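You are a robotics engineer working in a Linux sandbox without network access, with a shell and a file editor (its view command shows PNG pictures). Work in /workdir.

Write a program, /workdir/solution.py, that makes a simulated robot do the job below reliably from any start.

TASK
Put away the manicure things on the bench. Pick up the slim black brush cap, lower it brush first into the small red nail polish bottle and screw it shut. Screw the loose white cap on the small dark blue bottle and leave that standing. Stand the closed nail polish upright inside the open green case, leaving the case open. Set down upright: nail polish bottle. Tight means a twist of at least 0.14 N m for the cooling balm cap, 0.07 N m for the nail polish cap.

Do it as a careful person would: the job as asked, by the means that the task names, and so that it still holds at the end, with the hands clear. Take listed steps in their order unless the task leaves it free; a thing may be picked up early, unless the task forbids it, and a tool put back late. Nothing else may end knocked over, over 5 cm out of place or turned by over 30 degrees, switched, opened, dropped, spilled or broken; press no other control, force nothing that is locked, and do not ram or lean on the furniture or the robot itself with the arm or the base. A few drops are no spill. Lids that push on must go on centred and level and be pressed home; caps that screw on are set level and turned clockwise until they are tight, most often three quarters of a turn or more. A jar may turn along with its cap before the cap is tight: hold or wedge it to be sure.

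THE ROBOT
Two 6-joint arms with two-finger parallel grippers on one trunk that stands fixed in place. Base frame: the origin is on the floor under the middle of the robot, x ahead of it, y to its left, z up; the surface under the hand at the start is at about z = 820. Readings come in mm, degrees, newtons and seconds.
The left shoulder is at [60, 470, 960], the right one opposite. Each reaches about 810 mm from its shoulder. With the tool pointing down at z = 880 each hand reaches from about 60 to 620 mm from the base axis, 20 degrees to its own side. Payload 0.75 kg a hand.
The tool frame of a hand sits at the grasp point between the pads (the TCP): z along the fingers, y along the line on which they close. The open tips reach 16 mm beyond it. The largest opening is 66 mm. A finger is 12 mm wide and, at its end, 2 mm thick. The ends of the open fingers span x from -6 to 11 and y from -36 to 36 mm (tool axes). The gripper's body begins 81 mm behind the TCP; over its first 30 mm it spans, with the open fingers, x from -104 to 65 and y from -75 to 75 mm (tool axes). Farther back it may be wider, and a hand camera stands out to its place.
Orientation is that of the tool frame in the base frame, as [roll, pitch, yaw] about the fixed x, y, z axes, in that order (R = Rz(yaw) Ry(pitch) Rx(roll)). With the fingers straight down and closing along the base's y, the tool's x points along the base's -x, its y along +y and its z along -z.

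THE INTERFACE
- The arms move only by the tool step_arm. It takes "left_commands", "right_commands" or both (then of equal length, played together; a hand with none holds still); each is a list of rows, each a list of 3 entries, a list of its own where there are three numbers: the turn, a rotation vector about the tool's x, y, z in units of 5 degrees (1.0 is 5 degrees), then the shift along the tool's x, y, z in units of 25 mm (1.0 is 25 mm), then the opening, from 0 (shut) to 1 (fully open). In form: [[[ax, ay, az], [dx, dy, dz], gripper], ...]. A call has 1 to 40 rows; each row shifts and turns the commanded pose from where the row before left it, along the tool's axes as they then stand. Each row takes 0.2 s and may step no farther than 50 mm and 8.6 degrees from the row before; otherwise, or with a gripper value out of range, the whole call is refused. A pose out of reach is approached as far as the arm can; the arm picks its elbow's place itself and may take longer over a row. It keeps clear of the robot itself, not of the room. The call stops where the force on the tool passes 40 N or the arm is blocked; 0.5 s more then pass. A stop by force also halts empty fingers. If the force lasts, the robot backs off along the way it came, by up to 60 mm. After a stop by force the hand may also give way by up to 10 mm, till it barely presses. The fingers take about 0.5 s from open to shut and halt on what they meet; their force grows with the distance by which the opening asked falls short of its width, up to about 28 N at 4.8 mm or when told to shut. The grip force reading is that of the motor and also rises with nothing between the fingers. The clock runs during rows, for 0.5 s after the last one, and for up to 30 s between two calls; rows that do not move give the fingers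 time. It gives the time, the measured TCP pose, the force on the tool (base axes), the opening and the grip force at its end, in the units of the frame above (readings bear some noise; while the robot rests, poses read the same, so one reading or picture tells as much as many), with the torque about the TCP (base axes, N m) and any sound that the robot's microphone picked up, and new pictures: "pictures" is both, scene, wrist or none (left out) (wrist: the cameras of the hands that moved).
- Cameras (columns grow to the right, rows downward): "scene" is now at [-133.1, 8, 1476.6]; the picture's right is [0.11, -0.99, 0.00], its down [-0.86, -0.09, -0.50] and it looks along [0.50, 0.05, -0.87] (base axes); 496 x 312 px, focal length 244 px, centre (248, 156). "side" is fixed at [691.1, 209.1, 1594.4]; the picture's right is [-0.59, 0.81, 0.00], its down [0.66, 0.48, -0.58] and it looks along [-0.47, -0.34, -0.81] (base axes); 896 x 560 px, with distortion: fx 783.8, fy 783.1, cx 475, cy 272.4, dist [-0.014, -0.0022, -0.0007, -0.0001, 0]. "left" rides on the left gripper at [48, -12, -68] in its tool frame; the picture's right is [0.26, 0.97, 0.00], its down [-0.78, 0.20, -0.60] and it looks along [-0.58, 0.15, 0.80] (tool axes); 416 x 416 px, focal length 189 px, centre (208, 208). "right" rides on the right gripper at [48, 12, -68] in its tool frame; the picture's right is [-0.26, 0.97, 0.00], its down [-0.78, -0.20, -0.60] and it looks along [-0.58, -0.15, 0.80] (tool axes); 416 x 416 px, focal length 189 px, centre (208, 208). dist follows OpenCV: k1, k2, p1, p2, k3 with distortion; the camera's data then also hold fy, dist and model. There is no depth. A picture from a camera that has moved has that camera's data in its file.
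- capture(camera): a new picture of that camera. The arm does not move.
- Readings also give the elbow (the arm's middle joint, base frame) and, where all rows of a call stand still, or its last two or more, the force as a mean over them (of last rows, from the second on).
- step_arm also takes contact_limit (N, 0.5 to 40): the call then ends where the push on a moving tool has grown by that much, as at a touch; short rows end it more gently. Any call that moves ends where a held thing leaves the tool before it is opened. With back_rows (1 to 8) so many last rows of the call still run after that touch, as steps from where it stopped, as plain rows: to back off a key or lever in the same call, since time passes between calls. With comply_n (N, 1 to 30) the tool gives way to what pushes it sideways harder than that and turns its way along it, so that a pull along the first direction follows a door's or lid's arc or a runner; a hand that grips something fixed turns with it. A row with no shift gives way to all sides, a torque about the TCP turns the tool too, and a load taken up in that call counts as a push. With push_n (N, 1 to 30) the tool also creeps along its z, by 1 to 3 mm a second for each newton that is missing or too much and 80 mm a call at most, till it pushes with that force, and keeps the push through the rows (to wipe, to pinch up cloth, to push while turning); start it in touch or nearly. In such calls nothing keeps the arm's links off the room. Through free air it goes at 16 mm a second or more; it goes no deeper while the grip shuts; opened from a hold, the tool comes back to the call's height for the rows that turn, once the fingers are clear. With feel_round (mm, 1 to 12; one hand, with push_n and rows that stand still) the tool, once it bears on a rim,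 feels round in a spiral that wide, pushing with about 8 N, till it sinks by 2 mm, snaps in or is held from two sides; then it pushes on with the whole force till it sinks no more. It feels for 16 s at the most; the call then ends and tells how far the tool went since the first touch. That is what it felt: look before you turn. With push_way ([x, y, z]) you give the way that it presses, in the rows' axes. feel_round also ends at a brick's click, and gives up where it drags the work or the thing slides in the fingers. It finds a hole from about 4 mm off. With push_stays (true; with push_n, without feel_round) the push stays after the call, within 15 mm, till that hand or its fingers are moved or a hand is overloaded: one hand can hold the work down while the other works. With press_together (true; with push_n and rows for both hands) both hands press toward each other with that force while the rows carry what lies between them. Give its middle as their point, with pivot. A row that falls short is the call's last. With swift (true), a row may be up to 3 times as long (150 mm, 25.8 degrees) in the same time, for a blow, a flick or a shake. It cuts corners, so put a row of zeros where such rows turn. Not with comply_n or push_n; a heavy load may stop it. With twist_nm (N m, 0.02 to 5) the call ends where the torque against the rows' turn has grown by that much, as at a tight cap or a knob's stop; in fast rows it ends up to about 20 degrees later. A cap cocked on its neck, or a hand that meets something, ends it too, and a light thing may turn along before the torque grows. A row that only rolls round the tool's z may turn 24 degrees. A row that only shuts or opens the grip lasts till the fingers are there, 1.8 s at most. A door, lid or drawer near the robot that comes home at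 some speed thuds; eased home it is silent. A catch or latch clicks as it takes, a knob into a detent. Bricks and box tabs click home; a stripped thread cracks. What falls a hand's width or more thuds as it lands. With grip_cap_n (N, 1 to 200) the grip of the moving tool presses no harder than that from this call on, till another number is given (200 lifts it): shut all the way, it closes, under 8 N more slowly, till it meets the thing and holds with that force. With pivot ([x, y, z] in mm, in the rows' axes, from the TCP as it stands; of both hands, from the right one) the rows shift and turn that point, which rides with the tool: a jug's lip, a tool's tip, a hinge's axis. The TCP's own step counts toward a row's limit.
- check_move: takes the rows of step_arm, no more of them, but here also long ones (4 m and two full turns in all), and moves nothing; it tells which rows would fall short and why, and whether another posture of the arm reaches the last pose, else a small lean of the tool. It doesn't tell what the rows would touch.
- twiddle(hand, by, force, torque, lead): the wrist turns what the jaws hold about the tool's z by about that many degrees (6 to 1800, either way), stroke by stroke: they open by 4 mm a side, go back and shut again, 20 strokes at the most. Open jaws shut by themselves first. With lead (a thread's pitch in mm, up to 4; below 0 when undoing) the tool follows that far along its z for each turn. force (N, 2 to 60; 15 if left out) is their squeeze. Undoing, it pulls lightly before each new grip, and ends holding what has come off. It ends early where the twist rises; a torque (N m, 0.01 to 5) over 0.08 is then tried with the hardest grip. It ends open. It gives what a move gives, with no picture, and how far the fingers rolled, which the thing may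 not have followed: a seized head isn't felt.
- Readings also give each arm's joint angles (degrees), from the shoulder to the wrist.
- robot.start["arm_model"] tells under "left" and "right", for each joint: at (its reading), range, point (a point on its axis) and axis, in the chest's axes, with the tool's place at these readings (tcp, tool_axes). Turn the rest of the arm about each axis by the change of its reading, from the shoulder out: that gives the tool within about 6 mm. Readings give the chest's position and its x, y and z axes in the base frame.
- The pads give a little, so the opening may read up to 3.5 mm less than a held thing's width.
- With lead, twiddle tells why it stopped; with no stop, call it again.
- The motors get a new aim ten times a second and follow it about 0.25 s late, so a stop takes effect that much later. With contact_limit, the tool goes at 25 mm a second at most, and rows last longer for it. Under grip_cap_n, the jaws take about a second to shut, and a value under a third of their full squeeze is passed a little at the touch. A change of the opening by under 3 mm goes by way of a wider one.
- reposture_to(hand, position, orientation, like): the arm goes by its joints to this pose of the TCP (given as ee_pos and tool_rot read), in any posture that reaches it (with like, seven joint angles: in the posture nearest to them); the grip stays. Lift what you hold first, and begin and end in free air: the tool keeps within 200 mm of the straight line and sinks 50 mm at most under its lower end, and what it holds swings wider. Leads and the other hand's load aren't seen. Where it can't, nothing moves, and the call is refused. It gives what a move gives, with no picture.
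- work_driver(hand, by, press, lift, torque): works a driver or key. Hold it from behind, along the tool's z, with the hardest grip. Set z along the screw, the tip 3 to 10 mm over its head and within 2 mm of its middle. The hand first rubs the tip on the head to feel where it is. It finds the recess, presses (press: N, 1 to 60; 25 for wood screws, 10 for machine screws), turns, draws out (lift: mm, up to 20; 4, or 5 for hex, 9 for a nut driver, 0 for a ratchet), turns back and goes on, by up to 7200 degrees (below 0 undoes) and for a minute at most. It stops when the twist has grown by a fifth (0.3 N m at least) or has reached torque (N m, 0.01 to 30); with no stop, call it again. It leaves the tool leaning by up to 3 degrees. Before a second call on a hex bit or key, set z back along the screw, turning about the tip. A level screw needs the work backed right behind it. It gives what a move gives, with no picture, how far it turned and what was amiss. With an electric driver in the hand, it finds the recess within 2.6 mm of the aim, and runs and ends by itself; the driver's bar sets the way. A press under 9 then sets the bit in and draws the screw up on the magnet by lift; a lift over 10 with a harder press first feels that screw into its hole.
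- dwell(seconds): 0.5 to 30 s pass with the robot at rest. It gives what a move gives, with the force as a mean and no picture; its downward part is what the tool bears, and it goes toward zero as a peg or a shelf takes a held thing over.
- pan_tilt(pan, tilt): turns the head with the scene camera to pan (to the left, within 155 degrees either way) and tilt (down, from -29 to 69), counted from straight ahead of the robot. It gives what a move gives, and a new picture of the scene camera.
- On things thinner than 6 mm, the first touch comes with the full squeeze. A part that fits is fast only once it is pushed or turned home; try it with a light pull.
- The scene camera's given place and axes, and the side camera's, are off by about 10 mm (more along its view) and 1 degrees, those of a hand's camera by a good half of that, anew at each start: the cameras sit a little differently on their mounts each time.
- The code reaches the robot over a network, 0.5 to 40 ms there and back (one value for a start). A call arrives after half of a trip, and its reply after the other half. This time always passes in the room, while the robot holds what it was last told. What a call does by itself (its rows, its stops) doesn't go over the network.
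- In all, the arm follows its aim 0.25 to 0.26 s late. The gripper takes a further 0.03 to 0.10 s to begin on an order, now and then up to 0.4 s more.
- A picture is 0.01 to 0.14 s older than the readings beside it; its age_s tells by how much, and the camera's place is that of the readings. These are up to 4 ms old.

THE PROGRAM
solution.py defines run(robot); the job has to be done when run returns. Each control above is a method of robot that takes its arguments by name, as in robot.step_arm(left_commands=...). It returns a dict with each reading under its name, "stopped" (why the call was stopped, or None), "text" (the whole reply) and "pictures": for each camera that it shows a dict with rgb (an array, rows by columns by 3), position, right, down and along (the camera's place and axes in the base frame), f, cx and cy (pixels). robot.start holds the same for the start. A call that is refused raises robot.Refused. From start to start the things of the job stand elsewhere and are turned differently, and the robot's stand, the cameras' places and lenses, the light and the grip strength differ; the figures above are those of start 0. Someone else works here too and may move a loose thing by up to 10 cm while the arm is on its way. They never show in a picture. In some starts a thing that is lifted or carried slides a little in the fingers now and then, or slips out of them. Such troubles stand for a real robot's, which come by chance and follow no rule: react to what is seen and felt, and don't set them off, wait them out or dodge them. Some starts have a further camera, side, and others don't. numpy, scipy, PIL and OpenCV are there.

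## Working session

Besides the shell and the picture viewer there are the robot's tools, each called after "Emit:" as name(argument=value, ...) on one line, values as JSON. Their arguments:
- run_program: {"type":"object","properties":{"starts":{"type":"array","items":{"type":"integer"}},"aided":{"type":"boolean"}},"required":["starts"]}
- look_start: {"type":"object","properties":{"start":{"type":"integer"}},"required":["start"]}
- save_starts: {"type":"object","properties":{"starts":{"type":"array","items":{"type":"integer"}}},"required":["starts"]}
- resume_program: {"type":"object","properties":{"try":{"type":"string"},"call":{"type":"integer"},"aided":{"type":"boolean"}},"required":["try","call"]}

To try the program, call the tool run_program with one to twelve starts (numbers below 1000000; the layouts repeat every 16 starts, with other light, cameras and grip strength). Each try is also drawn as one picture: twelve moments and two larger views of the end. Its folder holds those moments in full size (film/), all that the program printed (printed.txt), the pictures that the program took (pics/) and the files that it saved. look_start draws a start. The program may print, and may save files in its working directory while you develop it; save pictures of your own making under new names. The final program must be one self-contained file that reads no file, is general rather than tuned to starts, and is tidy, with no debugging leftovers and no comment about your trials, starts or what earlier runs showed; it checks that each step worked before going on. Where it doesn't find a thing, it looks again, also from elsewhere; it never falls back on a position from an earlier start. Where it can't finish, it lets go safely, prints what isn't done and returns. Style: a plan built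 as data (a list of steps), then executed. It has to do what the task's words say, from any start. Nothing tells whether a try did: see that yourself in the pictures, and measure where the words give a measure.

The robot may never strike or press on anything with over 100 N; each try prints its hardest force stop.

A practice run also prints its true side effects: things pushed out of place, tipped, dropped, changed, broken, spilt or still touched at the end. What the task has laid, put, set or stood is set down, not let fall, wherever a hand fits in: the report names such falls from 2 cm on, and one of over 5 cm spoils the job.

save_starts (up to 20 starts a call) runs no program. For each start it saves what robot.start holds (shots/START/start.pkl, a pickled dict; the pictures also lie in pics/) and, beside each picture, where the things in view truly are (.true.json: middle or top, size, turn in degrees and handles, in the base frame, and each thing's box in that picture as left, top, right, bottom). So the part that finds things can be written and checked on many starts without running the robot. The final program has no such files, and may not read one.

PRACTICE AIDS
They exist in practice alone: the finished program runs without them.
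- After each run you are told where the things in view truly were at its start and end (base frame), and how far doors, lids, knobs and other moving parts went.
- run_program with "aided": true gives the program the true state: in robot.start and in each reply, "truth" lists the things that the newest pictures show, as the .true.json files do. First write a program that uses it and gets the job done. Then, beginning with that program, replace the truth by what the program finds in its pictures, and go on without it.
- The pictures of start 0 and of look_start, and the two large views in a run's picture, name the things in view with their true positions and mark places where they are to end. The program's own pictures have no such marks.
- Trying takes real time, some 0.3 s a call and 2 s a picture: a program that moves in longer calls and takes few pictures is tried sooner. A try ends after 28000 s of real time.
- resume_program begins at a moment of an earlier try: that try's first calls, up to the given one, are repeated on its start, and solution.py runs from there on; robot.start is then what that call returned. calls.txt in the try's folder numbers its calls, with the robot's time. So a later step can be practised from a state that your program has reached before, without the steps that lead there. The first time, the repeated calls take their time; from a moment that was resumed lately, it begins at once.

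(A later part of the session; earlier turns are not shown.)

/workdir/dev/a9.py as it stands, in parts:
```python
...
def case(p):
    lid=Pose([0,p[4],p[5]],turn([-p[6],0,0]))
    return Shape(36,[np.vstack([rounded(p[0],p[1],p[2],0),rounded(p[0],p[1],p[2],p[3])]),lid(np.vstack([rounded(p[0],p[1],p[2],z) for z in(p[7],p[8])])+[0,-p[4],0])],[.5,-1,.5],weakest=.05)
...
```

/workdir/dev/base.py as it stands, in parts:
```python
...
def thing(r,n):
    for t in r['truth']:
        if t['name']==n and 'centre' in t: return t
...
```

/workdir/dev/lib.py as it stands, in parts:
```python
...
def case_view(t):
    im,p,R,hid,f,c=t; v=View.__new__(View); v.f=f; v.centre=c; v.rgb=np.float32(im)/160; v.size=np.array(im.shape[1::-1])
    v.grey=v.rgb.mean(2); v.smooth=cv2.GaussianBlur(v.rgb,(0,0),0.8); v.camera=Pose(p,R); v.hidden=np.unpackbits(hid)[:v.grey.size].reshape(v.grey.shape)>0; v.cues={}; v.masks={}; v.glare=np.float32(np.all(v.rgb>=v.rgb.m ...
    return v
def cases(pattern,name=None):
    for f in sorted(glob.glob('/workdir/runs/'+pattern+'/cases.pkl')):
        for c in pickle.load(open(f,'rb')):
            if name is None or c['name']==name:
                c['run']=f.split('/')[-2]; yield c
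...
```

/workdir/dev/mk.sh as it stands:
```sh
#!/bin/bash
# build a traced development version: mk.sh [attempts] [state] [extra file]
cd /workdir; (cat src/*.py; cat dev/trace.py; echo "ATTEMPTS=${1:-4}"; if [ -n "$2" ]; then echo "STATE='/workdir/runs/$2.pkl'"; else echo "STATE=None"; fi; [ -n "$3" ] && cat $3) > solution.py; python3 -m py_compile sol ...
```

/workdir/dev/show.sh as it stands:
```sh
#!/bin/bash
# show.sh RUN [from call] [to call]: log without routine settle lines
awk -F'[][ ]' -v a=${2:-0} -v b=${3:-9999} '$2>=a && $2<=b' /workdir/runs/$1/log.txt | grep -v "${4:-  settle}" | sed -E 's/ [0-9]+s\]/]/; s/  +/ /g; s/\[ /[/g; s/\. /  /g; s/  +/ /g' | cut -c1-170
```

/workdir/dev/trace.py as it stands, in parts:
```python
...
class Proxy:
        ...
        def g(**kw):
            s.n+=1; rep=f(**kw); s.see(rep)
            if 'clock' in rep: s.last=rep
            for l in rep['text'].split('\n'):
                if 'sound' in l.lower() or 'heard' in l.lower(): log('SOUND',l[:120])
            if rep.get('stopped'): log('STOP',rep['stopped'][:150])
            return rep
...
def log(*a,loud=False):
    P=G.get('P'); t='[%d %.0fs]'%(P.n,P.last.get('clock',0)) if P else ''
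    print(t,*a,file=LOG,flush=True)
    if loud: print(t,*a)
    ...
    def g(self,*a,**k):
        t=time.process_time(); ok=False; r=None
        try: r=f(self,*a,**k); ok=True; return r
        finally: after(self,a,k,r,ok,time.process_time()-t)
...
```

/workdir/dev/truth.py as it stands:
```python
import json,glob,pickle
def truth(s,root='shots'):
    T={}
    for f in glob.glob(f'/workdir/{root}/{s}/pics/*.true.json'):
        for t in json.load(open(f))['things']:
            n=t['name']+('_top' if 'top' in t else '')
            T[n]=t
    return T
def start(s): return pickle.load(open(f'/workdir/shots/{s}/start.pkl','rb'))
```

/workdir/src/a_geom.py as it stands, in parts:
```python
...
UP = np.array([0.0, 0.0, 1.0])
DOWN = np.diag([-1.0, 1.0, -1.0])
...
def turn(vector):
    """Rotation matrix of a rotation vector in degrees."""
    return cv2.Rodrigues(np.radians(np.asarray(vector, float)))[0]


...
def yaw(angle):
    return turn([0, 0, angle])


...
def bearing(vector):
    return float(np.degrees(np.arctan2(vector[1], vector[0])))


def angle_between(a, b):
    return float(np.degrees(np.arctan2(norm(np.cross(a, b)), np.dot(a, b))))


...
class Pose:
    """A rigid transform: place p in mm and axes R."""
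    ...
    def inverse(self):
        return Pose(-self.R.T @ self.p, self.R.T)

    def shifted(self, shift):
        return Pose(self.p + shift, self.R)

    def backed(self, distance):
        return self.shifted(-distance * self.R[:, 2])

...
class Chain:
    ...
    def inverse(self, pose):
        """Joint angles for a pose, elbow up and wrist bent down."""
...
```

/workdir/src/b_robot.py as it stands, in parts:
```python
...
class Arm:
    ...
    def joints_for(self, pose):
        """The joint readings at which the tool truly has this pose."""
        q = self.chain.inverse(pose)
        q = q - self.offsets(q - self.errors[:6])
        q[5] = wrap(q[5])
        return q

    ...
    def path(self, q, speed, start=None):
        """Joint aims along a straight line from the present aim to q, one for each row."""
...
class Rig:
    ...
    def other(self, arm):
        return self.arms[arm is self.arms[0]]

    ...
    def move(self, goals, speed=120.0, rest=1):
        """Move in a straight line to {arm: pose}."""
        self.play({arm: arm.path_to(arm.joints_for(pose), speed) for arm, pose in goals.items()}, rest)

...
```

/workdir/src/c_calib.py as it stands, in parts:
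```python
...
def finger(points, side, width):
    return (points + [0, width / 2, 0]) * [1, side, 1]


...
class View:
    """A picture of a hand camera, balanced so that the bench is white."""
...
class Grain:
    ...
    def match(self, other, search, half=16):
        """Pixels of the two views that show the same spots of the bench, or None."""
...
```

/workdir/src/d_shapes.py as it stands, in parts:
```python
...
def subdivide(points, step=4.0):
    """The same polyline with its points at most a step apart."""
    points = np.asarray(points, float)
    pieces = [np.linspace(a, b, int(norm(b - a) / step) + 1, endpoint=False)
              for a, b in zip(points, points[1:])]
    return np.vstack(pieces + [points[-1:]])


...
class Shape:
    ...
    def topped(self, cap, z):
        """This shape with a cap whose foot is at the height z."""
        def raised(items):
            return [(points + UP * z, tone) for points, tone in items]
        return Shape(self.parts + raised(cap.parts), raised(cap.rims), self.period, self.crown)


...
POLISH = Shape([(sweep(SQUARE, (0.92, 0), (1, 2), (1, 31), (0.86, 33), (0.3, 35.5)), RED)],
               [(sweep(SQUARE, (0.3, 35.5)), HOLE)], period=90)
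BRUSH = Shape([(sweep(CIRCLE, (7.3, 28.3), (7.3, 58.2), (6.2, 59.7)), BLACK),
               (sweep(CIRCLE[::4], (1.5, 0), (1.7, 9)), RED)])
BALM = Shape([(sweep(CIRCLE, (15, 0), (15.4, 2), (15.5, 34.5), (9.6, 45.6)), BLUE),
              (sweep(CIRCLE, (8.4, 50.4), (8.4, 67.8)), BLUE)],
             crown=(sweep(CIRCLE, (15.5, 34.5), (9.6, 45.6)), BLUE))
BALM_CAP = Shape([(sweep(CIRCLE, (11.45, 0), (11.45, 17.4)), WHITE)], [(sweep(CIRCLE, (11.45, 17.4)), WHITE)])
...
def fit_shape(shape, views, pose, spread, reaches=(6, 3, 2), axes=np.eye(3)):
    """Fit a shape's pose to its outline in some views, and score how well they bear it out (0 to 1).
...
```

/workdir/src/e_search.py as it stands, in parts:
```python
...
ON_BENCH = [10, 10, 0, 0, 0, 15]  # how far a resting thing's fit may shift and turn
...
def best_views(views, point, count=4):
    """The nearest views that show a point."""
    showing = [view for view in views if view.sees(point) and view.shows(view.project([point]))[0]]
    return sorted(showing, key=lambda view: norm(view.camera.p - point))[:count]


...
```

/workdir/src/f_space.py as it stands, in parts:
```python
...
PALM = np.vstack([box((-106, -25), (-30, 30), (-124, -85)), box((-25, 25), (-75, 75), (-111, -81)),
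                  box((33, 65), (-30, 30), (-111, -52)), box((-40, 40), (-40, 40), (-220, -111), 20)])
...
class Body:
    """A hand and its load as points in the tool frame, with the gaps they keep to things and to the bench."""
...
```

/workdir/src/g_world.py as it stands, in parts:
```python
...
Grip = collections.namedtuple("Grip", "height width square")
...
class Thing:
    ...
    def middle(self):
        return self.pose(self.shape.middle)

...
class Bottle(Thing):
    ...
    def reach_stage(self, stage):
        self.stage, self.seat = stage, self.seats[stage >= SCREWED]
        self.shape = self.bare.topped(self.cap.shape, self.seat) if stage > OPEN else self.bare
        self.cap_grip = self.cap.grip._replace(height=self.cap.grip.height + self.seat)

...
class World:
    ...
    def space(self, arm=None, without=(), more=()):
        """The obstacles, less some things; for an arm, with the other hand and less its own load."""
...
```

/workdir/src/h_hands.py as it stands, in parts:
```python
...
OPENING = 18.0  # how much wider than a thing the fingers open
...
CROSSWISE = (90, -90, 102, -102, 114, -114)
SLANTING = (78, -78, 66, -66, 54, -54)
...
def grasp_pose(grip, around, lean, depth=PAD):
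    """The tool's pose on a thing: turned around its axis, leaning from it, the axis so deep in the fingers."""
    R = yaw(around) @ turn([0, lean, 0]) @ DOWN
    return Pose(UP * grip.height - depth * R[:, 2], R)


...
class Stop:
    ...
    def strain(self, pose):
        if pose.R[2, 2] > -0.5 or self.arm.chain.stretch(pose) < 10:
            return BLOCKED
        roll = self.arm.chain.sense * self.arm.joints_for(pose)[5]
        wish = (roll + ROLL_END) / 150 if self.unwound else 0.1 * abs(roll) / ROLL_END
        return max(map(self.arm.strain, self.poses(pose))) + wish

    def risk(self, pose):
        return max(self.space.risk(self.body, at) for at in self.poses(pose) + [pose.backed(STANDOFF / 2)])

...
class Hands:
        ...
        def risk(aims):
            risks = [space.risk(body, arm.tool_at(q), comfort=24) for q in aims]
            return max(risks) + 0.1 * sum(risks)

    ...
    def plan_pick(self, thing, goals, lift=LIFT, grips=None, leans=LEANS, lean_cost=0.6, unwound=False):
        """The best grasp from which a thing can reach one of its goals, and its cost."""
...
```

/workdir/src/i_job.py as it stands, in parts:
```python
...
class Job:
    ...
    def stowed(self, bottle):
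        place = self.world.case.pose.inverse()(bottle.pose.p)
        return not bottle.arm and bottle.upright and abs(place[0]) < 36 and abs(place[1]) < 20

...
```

```bash
cd /workdir; dev/show.sh 033_start63 0 400 | grep "travel l" | awk '{gsub(/\[/,"",$4); if ($4>300) print}' | cut -c1-70; sed -n 1,75p src/c_calib.py; cat > dev/a37.py <<'E'
from lib import *
import io
def load(path):
    class Up(pickle.Unpickler):
        def persistent_load(self,k): return globals()[k]
    return Up(open('/workdir/runs/'+path+'.pkl','rb')).load()[0]
E
```

```text
[67] travel l 380.9 101.8 110.8] q6 -16 F[4 -2 5.] w33.0 off [2.4 -1.8
[109] travel l 442.2 72.3 106.5] q6 165 F[-22 22 -6.] w13.1 off [3.5 2
[131] travel l 434.7 73 114.1] q6 160 F[23 -23 4.] w31.9 off [0.4 0.5 
[151] travel l 361.3 82.6 142.9] q6 169 F[14 -11 -1.] w14.1 off [1.4 2
[194] travel l 356 31.1 86.1] q6 2 F[2 -3 1.] w0.0 off [1.1 0.2 -2 ] 0


# --------------------------------------------------- pictures and calibration

# Joint offsets, camera place, camera turn and sag terms: how far each may be off.
CALIBRATION_SPREAD = np.array([1.2, 0.7, 0.7, 3, 2, 4] + [5] * 3 + [0.5] * 3 + [0.3, 0.2, 0.06, 0.2, 0.06])
BENCH_ABOUT = 820.0

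# The straight edges of a finger's outline near its tip: x, y beyond the half opening, z.
FINGER_EDGES = np.array([[[13.0, 12.26, -8.46], [8.09, 1.98, 15.54]],
                         [[6.5, 0.17, 15.54], [-1.72, 0.14, 15.54]],
                         [[-1.72, 0.14, 15.54], [-14.51, 3.63, -20.46]]])
FINGER_BODY = np.array([[8.1, 0, 15.6], [8.1, 2, 15.6], [-1.8, 0, 15.6], [-1.8, 2, 15.6],
                        [17.5, 21.5, -30], [17.5, 4.5, -30], [-18, 4.5, -30], [-18, 21.5, -30],
                        [22, 32, -50], [22, 6.5, -50], [-22, 6.5, -50], [-22, 32, -50]])


def finger(points, side, width):
    return (points + [0, width / 2, 0]) * [1, side, 1]


def sample(image, pixels):
    return map_coordinates(image, [pixels[..., 1], pixels[..., 0]], order=1, mode="nearest")


def find_edges(image, pixels, normals, reach, either_way=False):
    """Along each normal, the nearby place where the image rises most, and that rise."""
    t = np.arange(-reach - 2, reach + 2.01, 0.25)
    values = sample(image, pixels[:, None] + t[:, None] * normals[:, None])
    rise, t = values[:, 8:] - values[:, :-8], t[4:-4]
    rise = abs(rise) if either_way else rise
    best = np.argmax((rise * (1 - 0.3 * abs(t) / reach))[:, 4:-4], 1) + 4
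    peak = rise[np.arange(len(pixels)), best]
    weight = np.maximum(rise - 0.5 * peak[:, None], 0) * (abs(np.arange(len(t)) - best[:, None]) <= 7)
    offset = (weight * t).sum(1) / (weight.sum(1) + 1e-9)
    return pixels + normals * offset[:, None], peak


class View:
    """A picture of a hand camera, balanced so that the bench is white."""

    def __init__(self, arm, picture):
        self.arm, self.q, self.width = arm, arm.q.copy(), arm.width
        self.f = picture["f"]
        self.centre = np.array([picture["cx"], picture["cy"]]) - 0.5
        rgb = np.asarray(picture["rgb"], np.float32)
        self.size = np.array(rgb.shape[1::-1])
        upper = rgb[:rgb.shape[0] // 2].reshape(-1, 3)
        light = upper[upper.mean(1) >= np.percentile(upper.mean(1), 50)]
        self.rgb = rgb / np.median(light, 0)
        self.grey = self.rgb.mean(2)
        self.smooth = cv2.GaussianBlur(self.rgb, (0, 0), 0.8)
        self.tint = np.ptp(self.smooth, axis=2) / (self.grey + 1e-3)
        self.rough = cv2.morphologyEx(self.smooth.mean(2), cv2.MORPH_GRADIENT, np.ones((3, 3)))
        self.bench = (self.grey > 0.45) & (self.tint < 0.2)
        self.glare = np.float32(rgb.min(2) > 249)
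        self.update()

    def update(self):
        self.tool = self.arm.tool_at(self.q)
        self.camera = self.tool @ self.arm.eye()
        self.hidden = self.cover([self.tool(finger(FINGER_BODY, side, self.width)) for side in (-1, 1)])
        self.cues, self.masks = {}, {}

    def cue(self, tone):
        if tone not in self.cues:
            self.cues[tone] = tone.cue(*cv2.split(self.rgb))
        return self.cues[tone]

    def tinted(self, tone):
        if tone not in self.masks:
            self.masks[tone] = tone.test(*cv2.split(self.smooth)) & ~self.hidden
        return self.masks[tone]

    def blobs(self, tone):
```

```bash
cd /workdir; f=$(ls runs/033_start63/pics/*.json | grep -v true | sed -n 30p); echo $f; cat $f | tr -d ' \n' | cut -c1-500; echo; grep -n "capture" dev/base.py dev/e*.py | head -3 | cut -c1-200; cat >> dev/a37.py <<'E'
if __name__=='__main__':
    job=load('033_start63/state_228'); w=job.world; h=job.hands; th=w.polish; arm=th.arm; other=job.rig.other(arm)
    grip=max(th.grips+th.shared,key=lambda g:g.height); around=bearing(th.in_hand.R[1]); print(grip,th.held_at,th.in_hand.p,th.in_hand.R[:,2])
    theirs=Body(grip.width+OPENING); palm=cKDTree(th.in_hand.inverse()(PALM))
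    for half in (0,180):
        tool=grasp_pose(grip,around+half,0); print(palm.query(tool(theirs.points))[0].min())
E
cd dev; python3 a37.py
```

```text
runs/033_start63/pics/061_left.json
{"position":[321.6,101.6,1074.8],"right":[-0.229,0.9719,-0.0543],"down":[0.541,0.1734,0.8229],"along":[0.8093,0.1591,-0.5655],"f":188.9,"cx":208.0,"cy":208.0,"age_s":0.029}

dev/e9.py:22:        im=robot.capture(camera='side')['pictures']['side']['rgb']; x.pics.append(cv2.resize(im[60:460,200:600],(260,260)))
Grip(height=53.0, width=14.6, square=False) Grip(height=12, width=26.2, square=True) [12.1  -0.07  4.99] [-0.91  0.01  0.4 ]
87.95638436945289
87.91906736712458
```

```bash
cd /workdir/dev; cat > a38.py <<'E'
from a37 import *
job=load('033_start63/state_228'); w=job.world; h=job.hands; thing=th=w.polish; arm=th.arm; other=job.rig.other(arm)
grip=max(th.grips+th.shared,key=lambda g:g.height); around=bearing(th.in_hand.R[1])
tools=[grasp_pose(grip,around+half,0) for half in (0,180)]
own, theirs = Body(thing.held_at.width + OPENING), Body(grip.width + OPENING); space=w.space(without=[thing])
for tilt,roll,tool in itertools.product((45,62),range(0,360,15),tools):
    R = turn([-tilt * arm.side, 0, 0]) @ DOWN @ yaw(roll)
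    askew = angle_between(R @ thing.in_hand.R @ tool.R[:, 2], [0, arm.side, -1])
    if askew>30 or roll%90: continue
    for x,y,height in itertools.product((320,360),(0,),(110,180)):
        pose = Pose([x, y, w.z + height] - R @ thing.in_hand(UP * grip.height), R); tk=pose@thing.in_hand@tool
        print(tilt,roll,'%.0f'%askew,x,height,'%.1f %.1f'%(arm.strain(pose),other.strain(tk)),arm.joints_for(pose).round(),other.joints_for(tk).round(),'%.1f %.1f'%(space.risk(own,pose,24),max(space.risk(theirs,tk.backed(b),24) for b in (0,60))))
print(arm.chain.limits.T)
E
python3 a38.py | head -20
```

```text
45 270 24 320 110 0.4 10.0 [ 48.  15. 109.  59.  32. -89.] [ 46.  22. 113. 111.  43. 134.] 0.0 15.9
45 270 24 320 180 0.2 10.0 [ 48.   9. 103.  47.  40. -73.] [ 46.  13. 110.  97.  40. 151.] 0.0 0.0
45 270 24 360 110 0.4 10.0 [ 44.  20. 102.  57.  37. -88.] [ 42.  25. 106. 104.  45. 139.] 0.0 0.0
45 270 24 360 180 0.2 10.0 [ 44.  14.  96.  46.  44. -75.] [ 42.  18. 103.  92.  44. 155.] 0.0 0.0
45 270 24 320 110 0.4 10.0 [ 48.  15. 109.  59.  32. -89.] [ 46.  22. 113. 111.  43. -46.] 0.0 15.9
45 270 24 320 180 0.2 10.0 [ 48.   9. 103.  47.  40. -73.] [ 46.  13. 110.  97.  40. -29.] 0.0 0.0
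45 270 24 360 110 0.4 10.0 [ 44.  20. 102.  57.  37. -88.] [ 42.  25. 106. 104.  45. -41.] 0.0 0.0
45 270 24 360 180 0.2 10.0 [ 44.  14.  96.  46.  44. -75.] [ 42.  18. 103.  92.  44. -25.] 0.0 0.0
62 270 7 320 110 10.0 10.0 [  45.   19.  117.  102.   38. -133.] [ 49.  18. 105.  71.  33. 173.] 0.0 0.0
62 270 7 320 180 10.0 0.3 [  45.   11.  113.   87.   38. -113.] [  49.   12.  100.   56.   39. -168.] 0.0 0.0
62 270 7 360 110 10.0 10.0 [  40.   23.  110.   95.   41. -127.] [ 45.  23.  98.  67.  37. 175.] 0.0 0.0
62 270 7 360 180 10.0 0.3 [  40.   15.  106.   82.   41. -110.] [  45.   17.   93.   55.   43. -169.] 0.0 0.0
62 270 7 320 110 10.0 0.6 [  45.   19.  117.  102.   38. -133.] [ 49.  18. 105.  71.  33.  -7.] 0.0 0.0
62 270 7 320 180 10.0 0.3 [  45.   11.  113.   87.   38. -113.] [ 49.  12. 100.  56.  39.  12.] 0.0 0.0
62 270 7 360 110 10.0 0.5 [  40.   23.  110.   95.   41. -127.] [45. 23. 98. 67. 37. -5.] 0.0 0.0
62 270 7 360 180 10.0 0.3 [  40.   15.  106.   82.   41. -110.] [45. 17. 93. 55. 43. 11.] 0.0 0.0
[[-175. -104.    2. -175. -105. -175.]
 [ 175.   70.  178.  175.  126.  175.]]
```

```bash
cd /workdir; cat > dev/e17.py <<'E'
def experiment(job):
    rig=job.rig; P=G['P']; l,r=rig.arms; l.grip=0; r.grip=32.6; ims=[]
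    def snap():
        for c in ('left','right'): ims.append(cv2.resize(np.uint8(P.capture(camera=c)['pictures'][c]['rgb']),(330,330)))
        ims.append(cv2.resize(np.uint8(P.capture(camera='scene')['pictures']['scene']['rgb'])[60:240,170:350],(330,330),interpolation=cv2.INTER_CUBIC))
    print(r.q,l.q,(r.pose.inverse()@l.pose).p,(r.pose.inverse()@l.pose).R.round(1).tolist()); snap(); p0=r.pose
    for d in (10,20,30,45):
        try: rig.move({r:p0.backed(d)},40)
        except Trouble as e: print(str(e)[:60]); break
        print(d,p0.inverse()(r.pose.p),r.force,l.force)
    snap(); cv2.imwrite('/workdir/v/a.png',np.vstack([np.hstack(ims[:3]),np.hstack(ims[3:])])[...,::-1])
PLAN=[('exp',experiment)]
E
dev/mk.sh 1 033_start60/state_83 dev/e17.py
```

```text
(no output)
```

Emit:
resume_program(try="033_start60", call=109)

```text
start 60: the program ran to its end; ended at 155 s after 10 calls; force stops 1, the hardest at 40 N; side effects: bench polish/cap is still touched; picture: runs/034_start60/film.png
truly, at the start (base frame, mm): nail polish bottle middle [482.0, -19.0, 837.0], turned -114.0 degrees; cooling balm bottle middle [432.0, 70.0, 854.0], turned -112.0 degrees; travel soap case top [335.0, 241.0, 823.0], turned 16.0 degrees; travel soap case lid middle [321.0, 291.0, 887.0], turned to 120.0 degrees (shut 0.0, open 140.0); nail polish cap middle [400.0, -200.0, 850.0], turned -90.0 degrees; cooling balm cap middle [340.0, 0.0, 829.0], turned -90.0 degrees; travel soap case middle [335.0, 241.0, 838.0], turned 16.0 degrees; hand soap pump middle [554.0, 250.0, 975.0], slid to -0.0 (shut 0.0, open 12.0); mouthwash cap middle [555.0, 370.0, 982.0], turned -90.0 degrees; hand soap bottle middle [565.0, 250.0, 886.0], turned -90.0 degrees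; lipstick cap middle [540.0, -270.0, 871.0], turned -90.0 degrees; mouthwash bottle middle [555.0, 370.0, 904.0], turned -90.0 degrees; makeup sponge middle [555.0, -200.0, 834.0]; lipstick middle [540.0, -270.0, 853.0], turned -90.0 degrees; toothbrush key middle [653.0, 285.0, 920.0], slid to -0.0 (shut 0.0, open 3.0); wax pot middle [590.0, -72.0, 864.0], turned -110.0 degrees
truly, at the end (base frame, mm): nail polish bottle middle [413.0, -51.0, 837.0], turned -135.0 degrees; cooling balm bottle middle [432.0, 70.0, 854.0], turned -112.0 degrees; travel soap case top [335.0, 241.0, 823.0], turned 16.0 degrees; nail polish cap middle [342.0, -94.0, 905.0], turned -146.0 degrees; cooling balm cap middle [340.0, 0.0, 829.0], turned -90.0 degrees; makeup sponge middle [555.0, -200.0, 834.0]; wax pot middle [590.0, -72.0, 864.0], turned -110.0 degrees; travel soap case middle [335.0, 241.0, 838.0], turned 16.0 degrees; middle bench drawer middle [460.0, 149.0, 669.0], slid to 0.0 (shut 0.0, open 400.0); face cream lid middle [680.0, -220.0, 866.0], turned -90.0 degrees; gel nail tip middle [640.0, 117.0, 849.0], turned -90.0 degrees; travel soap case lid middle [321.0, 291.0, 887.0], turned to 120.0 degrees (shut 0.0, open 140.0); face cream jar middle [680.0, -220.0, 844.0], turned -90.0 degrees; gel nail tip middle [640.0, 136.0, 849.0], turned -90.0 degrees; gel nail tip middle [640.0, 155.0, 849.0], turned -90.0 degrees; hand soap pump middle [554.0, 250.0, 975.0], slid to -0.0 (shut 0.0, open 12.0)
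truly, parts that move: travel soap case lid turns from 0 (shut) to 140 (open) degrees: 120 at the start, 120 to 120 on the way, 120 at the end; hand soap pump slides from 0 (shut) to 12 (open) mm: -0 at the start, -0 to -0 on the way, -0 at the end; toothbrush key slides from 0 (shut) to 3 (open) mm: -0 at the start, -0 to -0 on the way, -0 at the end; sprung arm of the tongs turns from 0 (shut) to 12 (open) degrees: 12 at the start, 12 to 12 on the way, 12 at the end; wax warmer dial turns from 0 (shut) to 180 (open) degrees: 0 at the start, 0 to 0 on the way, 0 at the end; middle bench drawer slides from 0 (shut) to 400 (open) mm: 0 at the start, 0 to 0 on the way, 0 at the end; right bench drawer slides from 0 (shut) to 400 (open) mm: 0 at the start, 0 to 0 on the way, 0 at the end
[ 39.6  20.1 108.5  65.   38.4  81. ] [52.5 32.1 85.5 49.3 33.4 17.9] [25.5 -7.9  8.3] [[-0.0, 0.0, -1.0], [-1.0, -0.0, 0.0], [-0.0, 1.0, 0.0]]
10 [-1.6 -3.9 -3.1] [ 10.7  12.1 -11.9] [-2.6  5.1  1.8]
20 [  1.6  -5.  -16.2] [  8.6  14.5 -14.5] [ 2.  -2.7  4.3]
30 [  2.2  -8.  -23.3] [ 10.8  26.1 -16.2] [  1.9 -10.4   4.7]
a move was stopped in row 4 (right hand): the force on the t
The job is done.
```

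View /workdir/v/a.png

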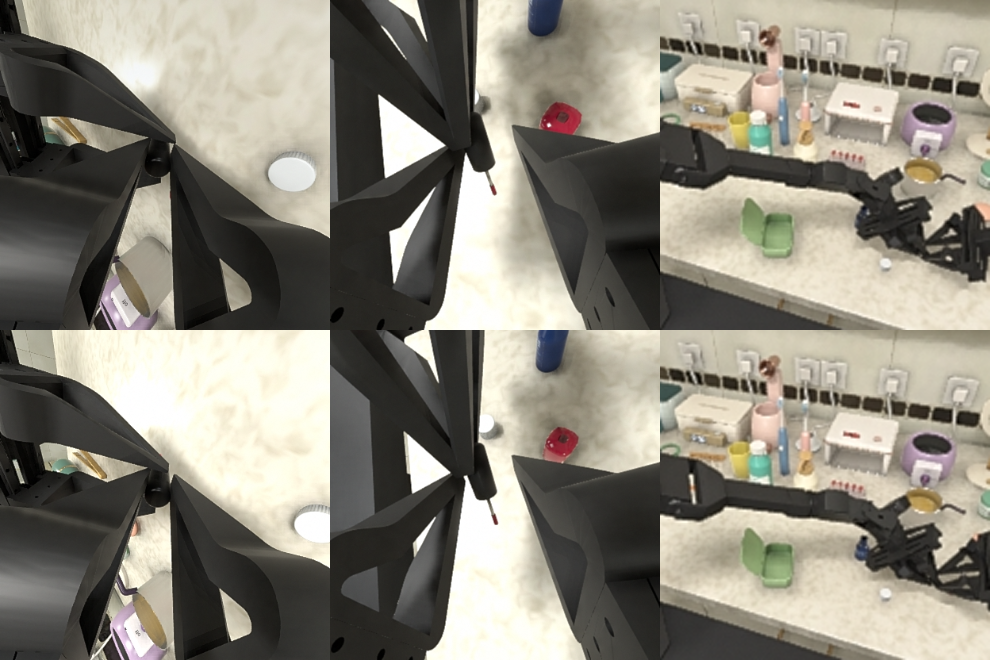

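```bash
cd /workdir; ls runs/033_start63/pics | sed -n 40,46p; ls runs/033_start63/pics | wc -l; ls runs/033_start63/film; cat > dev/a39.py <<'E'
from lib import *
fine=np.vstack([subdivide([[tip*1.0, y * 2, 15.6], [x * 18, 4.5 + y * 17, -30], [x * 22, 6.5 + y * 35, -81]], 1) for x, tip in ((-1, -1.8),(-.5,.6), (0, 3.1),(.5,5.6), (1, 8.1)) for y in (0,.5, 1)])
F=lambda w:np.vstack([finger(fine,s,w) for s in (-1,1)])
for name,w,lo,hi,w2 in (('brush',14.6,34,50,14.6),('brush',14.6,33,55,14.6),('white',22.9,6,14,22.9),('polish',26.2,12,27,26.2),('polishc',26.2,12,53,14.6),('blue',31.2,16,31,31.2)):
    out=[]
    for lean in (90,-90,102,-102,114,-114,78,-78):
        g=grasp_pose(Grip(lo,w,0),0,lean); T=cKDTree(g(F(w)))
        out.append(min(T.query(grasp_pose(Grip(hi,w2,0),90+h,0)(F(ww)))[0].min() for h in (0,180) for ww in (w2,w2+9,w2+18)))
    print(name,lo,hi,np.round(out,1))
E
cd dev; python3 a39.py
```

```text
027_right.png
031_right.json
031_right.png
048_left.json
048_left.png
049_right.json
049_right.png
170
00_0s.png
01_25s.png
02_53s.png
03_75s.png
04_105s.png
05_129s.png
06_168s.png
07_200s.png
08_259s.png
09_303s.png
10_381s.png
11_443s.png
brush 34 50 [0.2 0.8 0.2 1.6 0.3 2.3 0.3 0.2]
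brush 33 55 [1.5 2.7 3.7 6.6 3.7 8.3 1.  1.4]
white 6 14 [2.5 3.2 2.9 3.7 3.2 3.7 2.1 2.2]
polish 12 27 [5.7 6.3 6.1 6.8 6.4 7.4 5.1 5.3]
polishc 12 53 [19.7 21.5 23.2 26.3 22.2 27.7 14.9 16. ]
blue 16 31 [ 8.2  8.8  8.7  9.4  9.2 10.   7.6  7.6]
```

```bash
cd /workdir/dev; cat > a40.py <<'E'
import lib; from a37 import *
import collections
rng=np.random.default_rng(0); R=collections.defaultdict(list)
runs=sorted(glob.glob('/workdir/runs/032_*')+glob.glob('/workdir/runs/029_*')+glob.glob('/workdir/runs/033_start6[23]'))
for r in runs:
  for key,stage in (('polish',3),('balm',3),('brush',0),('polish',0)):
    for k in range(4):
        job=load(r.split('/')[-1]+'/state_24'); w=job.world; h=job.hands
        th=w.polish.cap if key=='brush' else getattr(w,key)
        if stage: w.polish.reach_stage(3); th.reach_stage(3)
        sp=w.space(without=[th])
        while 1:
            th.rest=Pose([rng.uniform(290,490),rng.uniform(-230,280),w.z+th.shape.radius],yaw(rng.uniform(0,360))@turn([0,90,0]))@Pose(-th.shape.middle)
            P=th.rest(th.shape.points[::3]); c=w.case.pose.inverse()(th.middle)
            if sp.solids.query(P)[0].min()>2 and sp.clutter.query(P[:,:2])[0].min()>2 and not(abs(c[0])<50 and abs(c[1])<34): break
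        def ok(grips,leans,op=18):
            lib.OPENING=op; r=h.plan_pick(th,[],grips=grips,leans=leans)[1]; lib.OPENING=18; return bool(r)
        more=th.shared+([th.cap_grip] if stage else []); L=CROSSWISE+SLANTING
        lv=0 if ok(th.shared[:1],CROSSWISE) else 1 if ok(th.shared[:1],SLANTING) else 2 if ok(more,L) else 3 if ok(more,L,9) else 9
        if lv==9:
            for o in w.things:
                if o is not th and o.grip: o.rest=o.rest.shifted([900,0,0])
            lv=4 if ok(more,L) else 5 if ok(more,L,9) else 6
            if lv==6: print(key,th.middle[:2].round(),'case',c[:2].round())
        R[key,stage].append(lv)
for k,v in R.items(): print(k,np.bincount(v,minlength=7))
E
time python3 a40.py
```

```text
brush [454.  15.] case [93. 80.]
polish [442.  32.] case [80. 64.]
polish [375.  69.] case [-33.  65.]
brush [365. 131.] case [ 49. -56.]
('polish', 3) [59  0  3  2  0  0  0]
('balm', 3) [59  3  2  0  0  0  0]
('brush', 0) [46  5  4  3  4  0  2]
('polish', 0) [53  5  1  0  2  1  2]
real	1m31.451s
user	1m29.288s
sys	0m0.109s
```

```bash
cd /workdir/dev; cat >> a37.py <<'E'
def views_at(run,job,a,b,width=None):
    V=[]
    for f in sorted(glob.glob('/workdir/runs/'+run+'/pics/*.png')):
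        n=f.split('/')[-1][:-4]
        if '.' in n or not a<int(n.split('_')[0])<=b: continue
        j=json.load(open(f[:-4]+'.json')); j['rgb']=cv2.imread(f)[...,::-1]; arm=job.rig.arms[n.endswith('right')]
        arm.q=arm.chain.inverse(Pose(j['position'],Rotation.from_matrix(np.c_[j['right'],j['down'],j['along']]).as_matrix())@arm.mount.inverse())
        if width: arm.width=width
        V.append(View(arm,j))
    return V
def steps(run):
    import re
    return [(int(m[2]),int(m[1]),m[3]) for m in (re.match(r'\[(\d+) .*== \(from (\d+)\) (.*) rel',l) for l in open('/workdir/runs/'+run+'/log.txt')) if m]
E
cat > a41.py <<'E'
from a37 import *
import os
def capscore(w,b,V):
    v=best_views(V,b.middle); return fit_shape(b.cap.shape,v,b.pose@Pose(UP*b.seat),[2,2,2,0,0,0],(4,2))[1]
out=collections.defaultdict(list)
for r in sorted(glob.glob('/workdir/runs/03[23]_*')+glob.glob('/workdir/runs/029_*')):
    run=r.split('/')[-1]
    for a,b,words in steps(run):
        if b-a<14 or not words.startswith(('look over','see that','find the')) or not os.path.exists(r+'/state_%d.pkl'%b): continue
        job=load(run+'/state_%d'%b); w=job.world
        V=views_at(run,job,*((0,15) if a==0 else (b-15,b)),66 if a==0 else None)
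        if len(V)<8: continue
        for bt in (w.polish,w.balm):
            if bt.arm or bt.lost or job.stowed(bt): continue
            out[bt.name,bt.stage>0,bool(bt.upright)].append(round(capscore(w,bt,V),2))
for k,v in sorted(out.items()): print(k,sorted(v))
E
time python3 a41.py
```

```text
('blue bottle', False, True) [0.23, 0.25, 0.26, 0.27, 0.27, 0.27, 0.28, 0.29, 0.29, 0.29, 0.3, 0.3, 0.3, 0.31, 0.31, 0.32, 0.32, 0.32, 0.34, 0.34, 0.34, 0.34, 0.37, 0.37, 0.39]
('blue bottle', True, True) [0.15]
('nail polish', False, True) [0.0, 0.02, 0.02, 0.02, 0.02, 0.02, 0.02, 0.02, 0.03, 0.03, 0.03, 0.03, 0.03, 0.03, 0.03, 0.03, 0.03, 0.04, 0.07, 0.67, 0.73]
('nail polish', True, False) [0.54, 0.65, 0.69]
('nail polish', True, True) [0.81]
real	0m14.566s
user	0m13.350s
sys	0m0.361s
```

```bash
cd /workdir/dev; tail -n 5 ../runs/032_start50/log.txt | cut -c1-150; ls ../runs/032_start50/state_3*; grep -c "see that" ../runs/0{29,32}_*/log.txt | tr '\n' ' ' | sed 's/..\/runs\///g; s/\/log.txt//g'
```

```text
[319 407s]  fit 0.91 blue bottle [483.2 -50.9   0. ] tilt0.0 | err[ 0.4 -0.4 -0.1] tilt0 yaw-6.0 
[319 407s] == (from 303) see that the blue bottle still stands rel 187 87
[320 410s]   travel l [293.1 378.8 202.5] q6 -5 F[11. -5.  4.] w32.9 off [ 3.1 -1.2  2.5] 0.0s
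[321 413s]   travel r [ 291.7 -379.6  199.7] q6 -5 F[12.  6.  3.] w48.7 off [ 1.7  0.4 -0.3] 0.0s
[321 413s] == (from 319) take the hands away rel 187 87
../runs/032_start50/state_303.pkl
../runs/032_start50/state_319.pkl
029_start42:0 029_start43:1 029_start44:1 029_start45:1 029_start46:1 029_start48:1 032_start49:1 032_start50:1 032_start51:1 032_start52:1 032_start53:1 032_start54:1 032_start55:1 032_start56:1 
```

```bash
cd /workdir/dev; cat > a42.py <<'E'
from lib import *
out=collections.defaultdict(list)
def vis(shape,V,pose):
    return fit_shape(shape,V,pose,ON_BENCH,(4,2))[1]
for pat in ('025_*','029_*','032_*'):
  for c in cases(pat):
    if c['name'] in('blue bottle','nail polish') and not c['tool'] and c['R'][2,2]>.9 and (len(c['views'])>2 or c['n']%3==0):
        V=[case_view(t) for t in c['views']]; blue=c['name'][0]=='b'; cap=BALM_CAP if blue else BRUSH; bare=BALM if blue else POLISH; seat=53 if blue else 8
        p,s=fit_shape(bare.topped(cap,seat) if c['stage'] else bare,V,Pose(c['p'],c['R']),ON_BENCH)
        if s>.5 and len(V)>2: out[c['name'],c['stage']].append((round(fit_shape(cap,V,p@Pose(UP*seat),[2,2,2,0,0,0],(4,2))[1],2),round(vis(bare,V,p),2),round(vis(bare.topped(cap,seat),V,p),2)))
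for k,v in sorted(out.items()): print(k,*['%.2f/%.2f/%.2f'%x for x in sorted(v)])
E
time python3 a42.py; sed -i "s/out\[bt.name,bt.stage>0,bool(bt.upright)\].append(round(capscore(w,bt,V),2))/out[bt.name,bt.stage>0,bool(bt.upright)].append('%.2f\/%.2f\/%.2f'%(capscore(w,bt,V),*[fit_shape(s,best_views(V,bt.middle),bt.pose,ON_BENCH,(4,2))[1] for s in (bt.bare,bt.bare.topped(bt.cap.shape,bt.seats[1]))]))/; s/print(k,sorted(v))/print(k,*sorted(v)[-8:])/" a41.py; python3 a41.py
```

```text
('blue bottle', 3) 0.58/0.39/0.67 0.75/0.56/0.82 0.78/0.60/0.90 0.78/0.61/0.88 0.79/0.57/0.85 0.81/0.64/0.89 0.82/0.66/0.93 0.84/0.51/0.83 0.84/0.61/0.92 0.84/0.64/0.95 0.84/0.68/0.85 0.85/0.54/0.93 0.86/0.56/0.89 0.86/0.65/0.89 0.87/0.64/0.92 0.87/0.68/0.95 0.88/0.57/0.87 0.88/0.65/0.93 0.90/0.74/0.90
('blue bottle', False, True) 0.32/0.93/0.51 0.34/0.88/0.41 0.34/0.92/0.55 0.34/0.96/0.48 0.34/0.98/0.58 0.37/0.86/0.55 0.37/0.99/0.54 0.39/0.86/0.48
('blue bottle', True, True) 0.15/0.07/0.12
('nail polish', False, True) 0.03/0.97/0.70 0.03/0.99/0.74 0.03/1.00/0.69 0.03/1.00/0.71 0.04/0.99/0.68 0.07/0.92/0.68 0.67/0.44/0.77 0.73/0.65/0.96
('nail polish', True, False) 0.54/0.43/0.53 0.65/0.67/0.75 0.69/0.61/0.77
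('nail polish', True, True) 0.81/0.64/0.97
real	0m5.566s
user	0m4.197s
sys	0m0.373s
```

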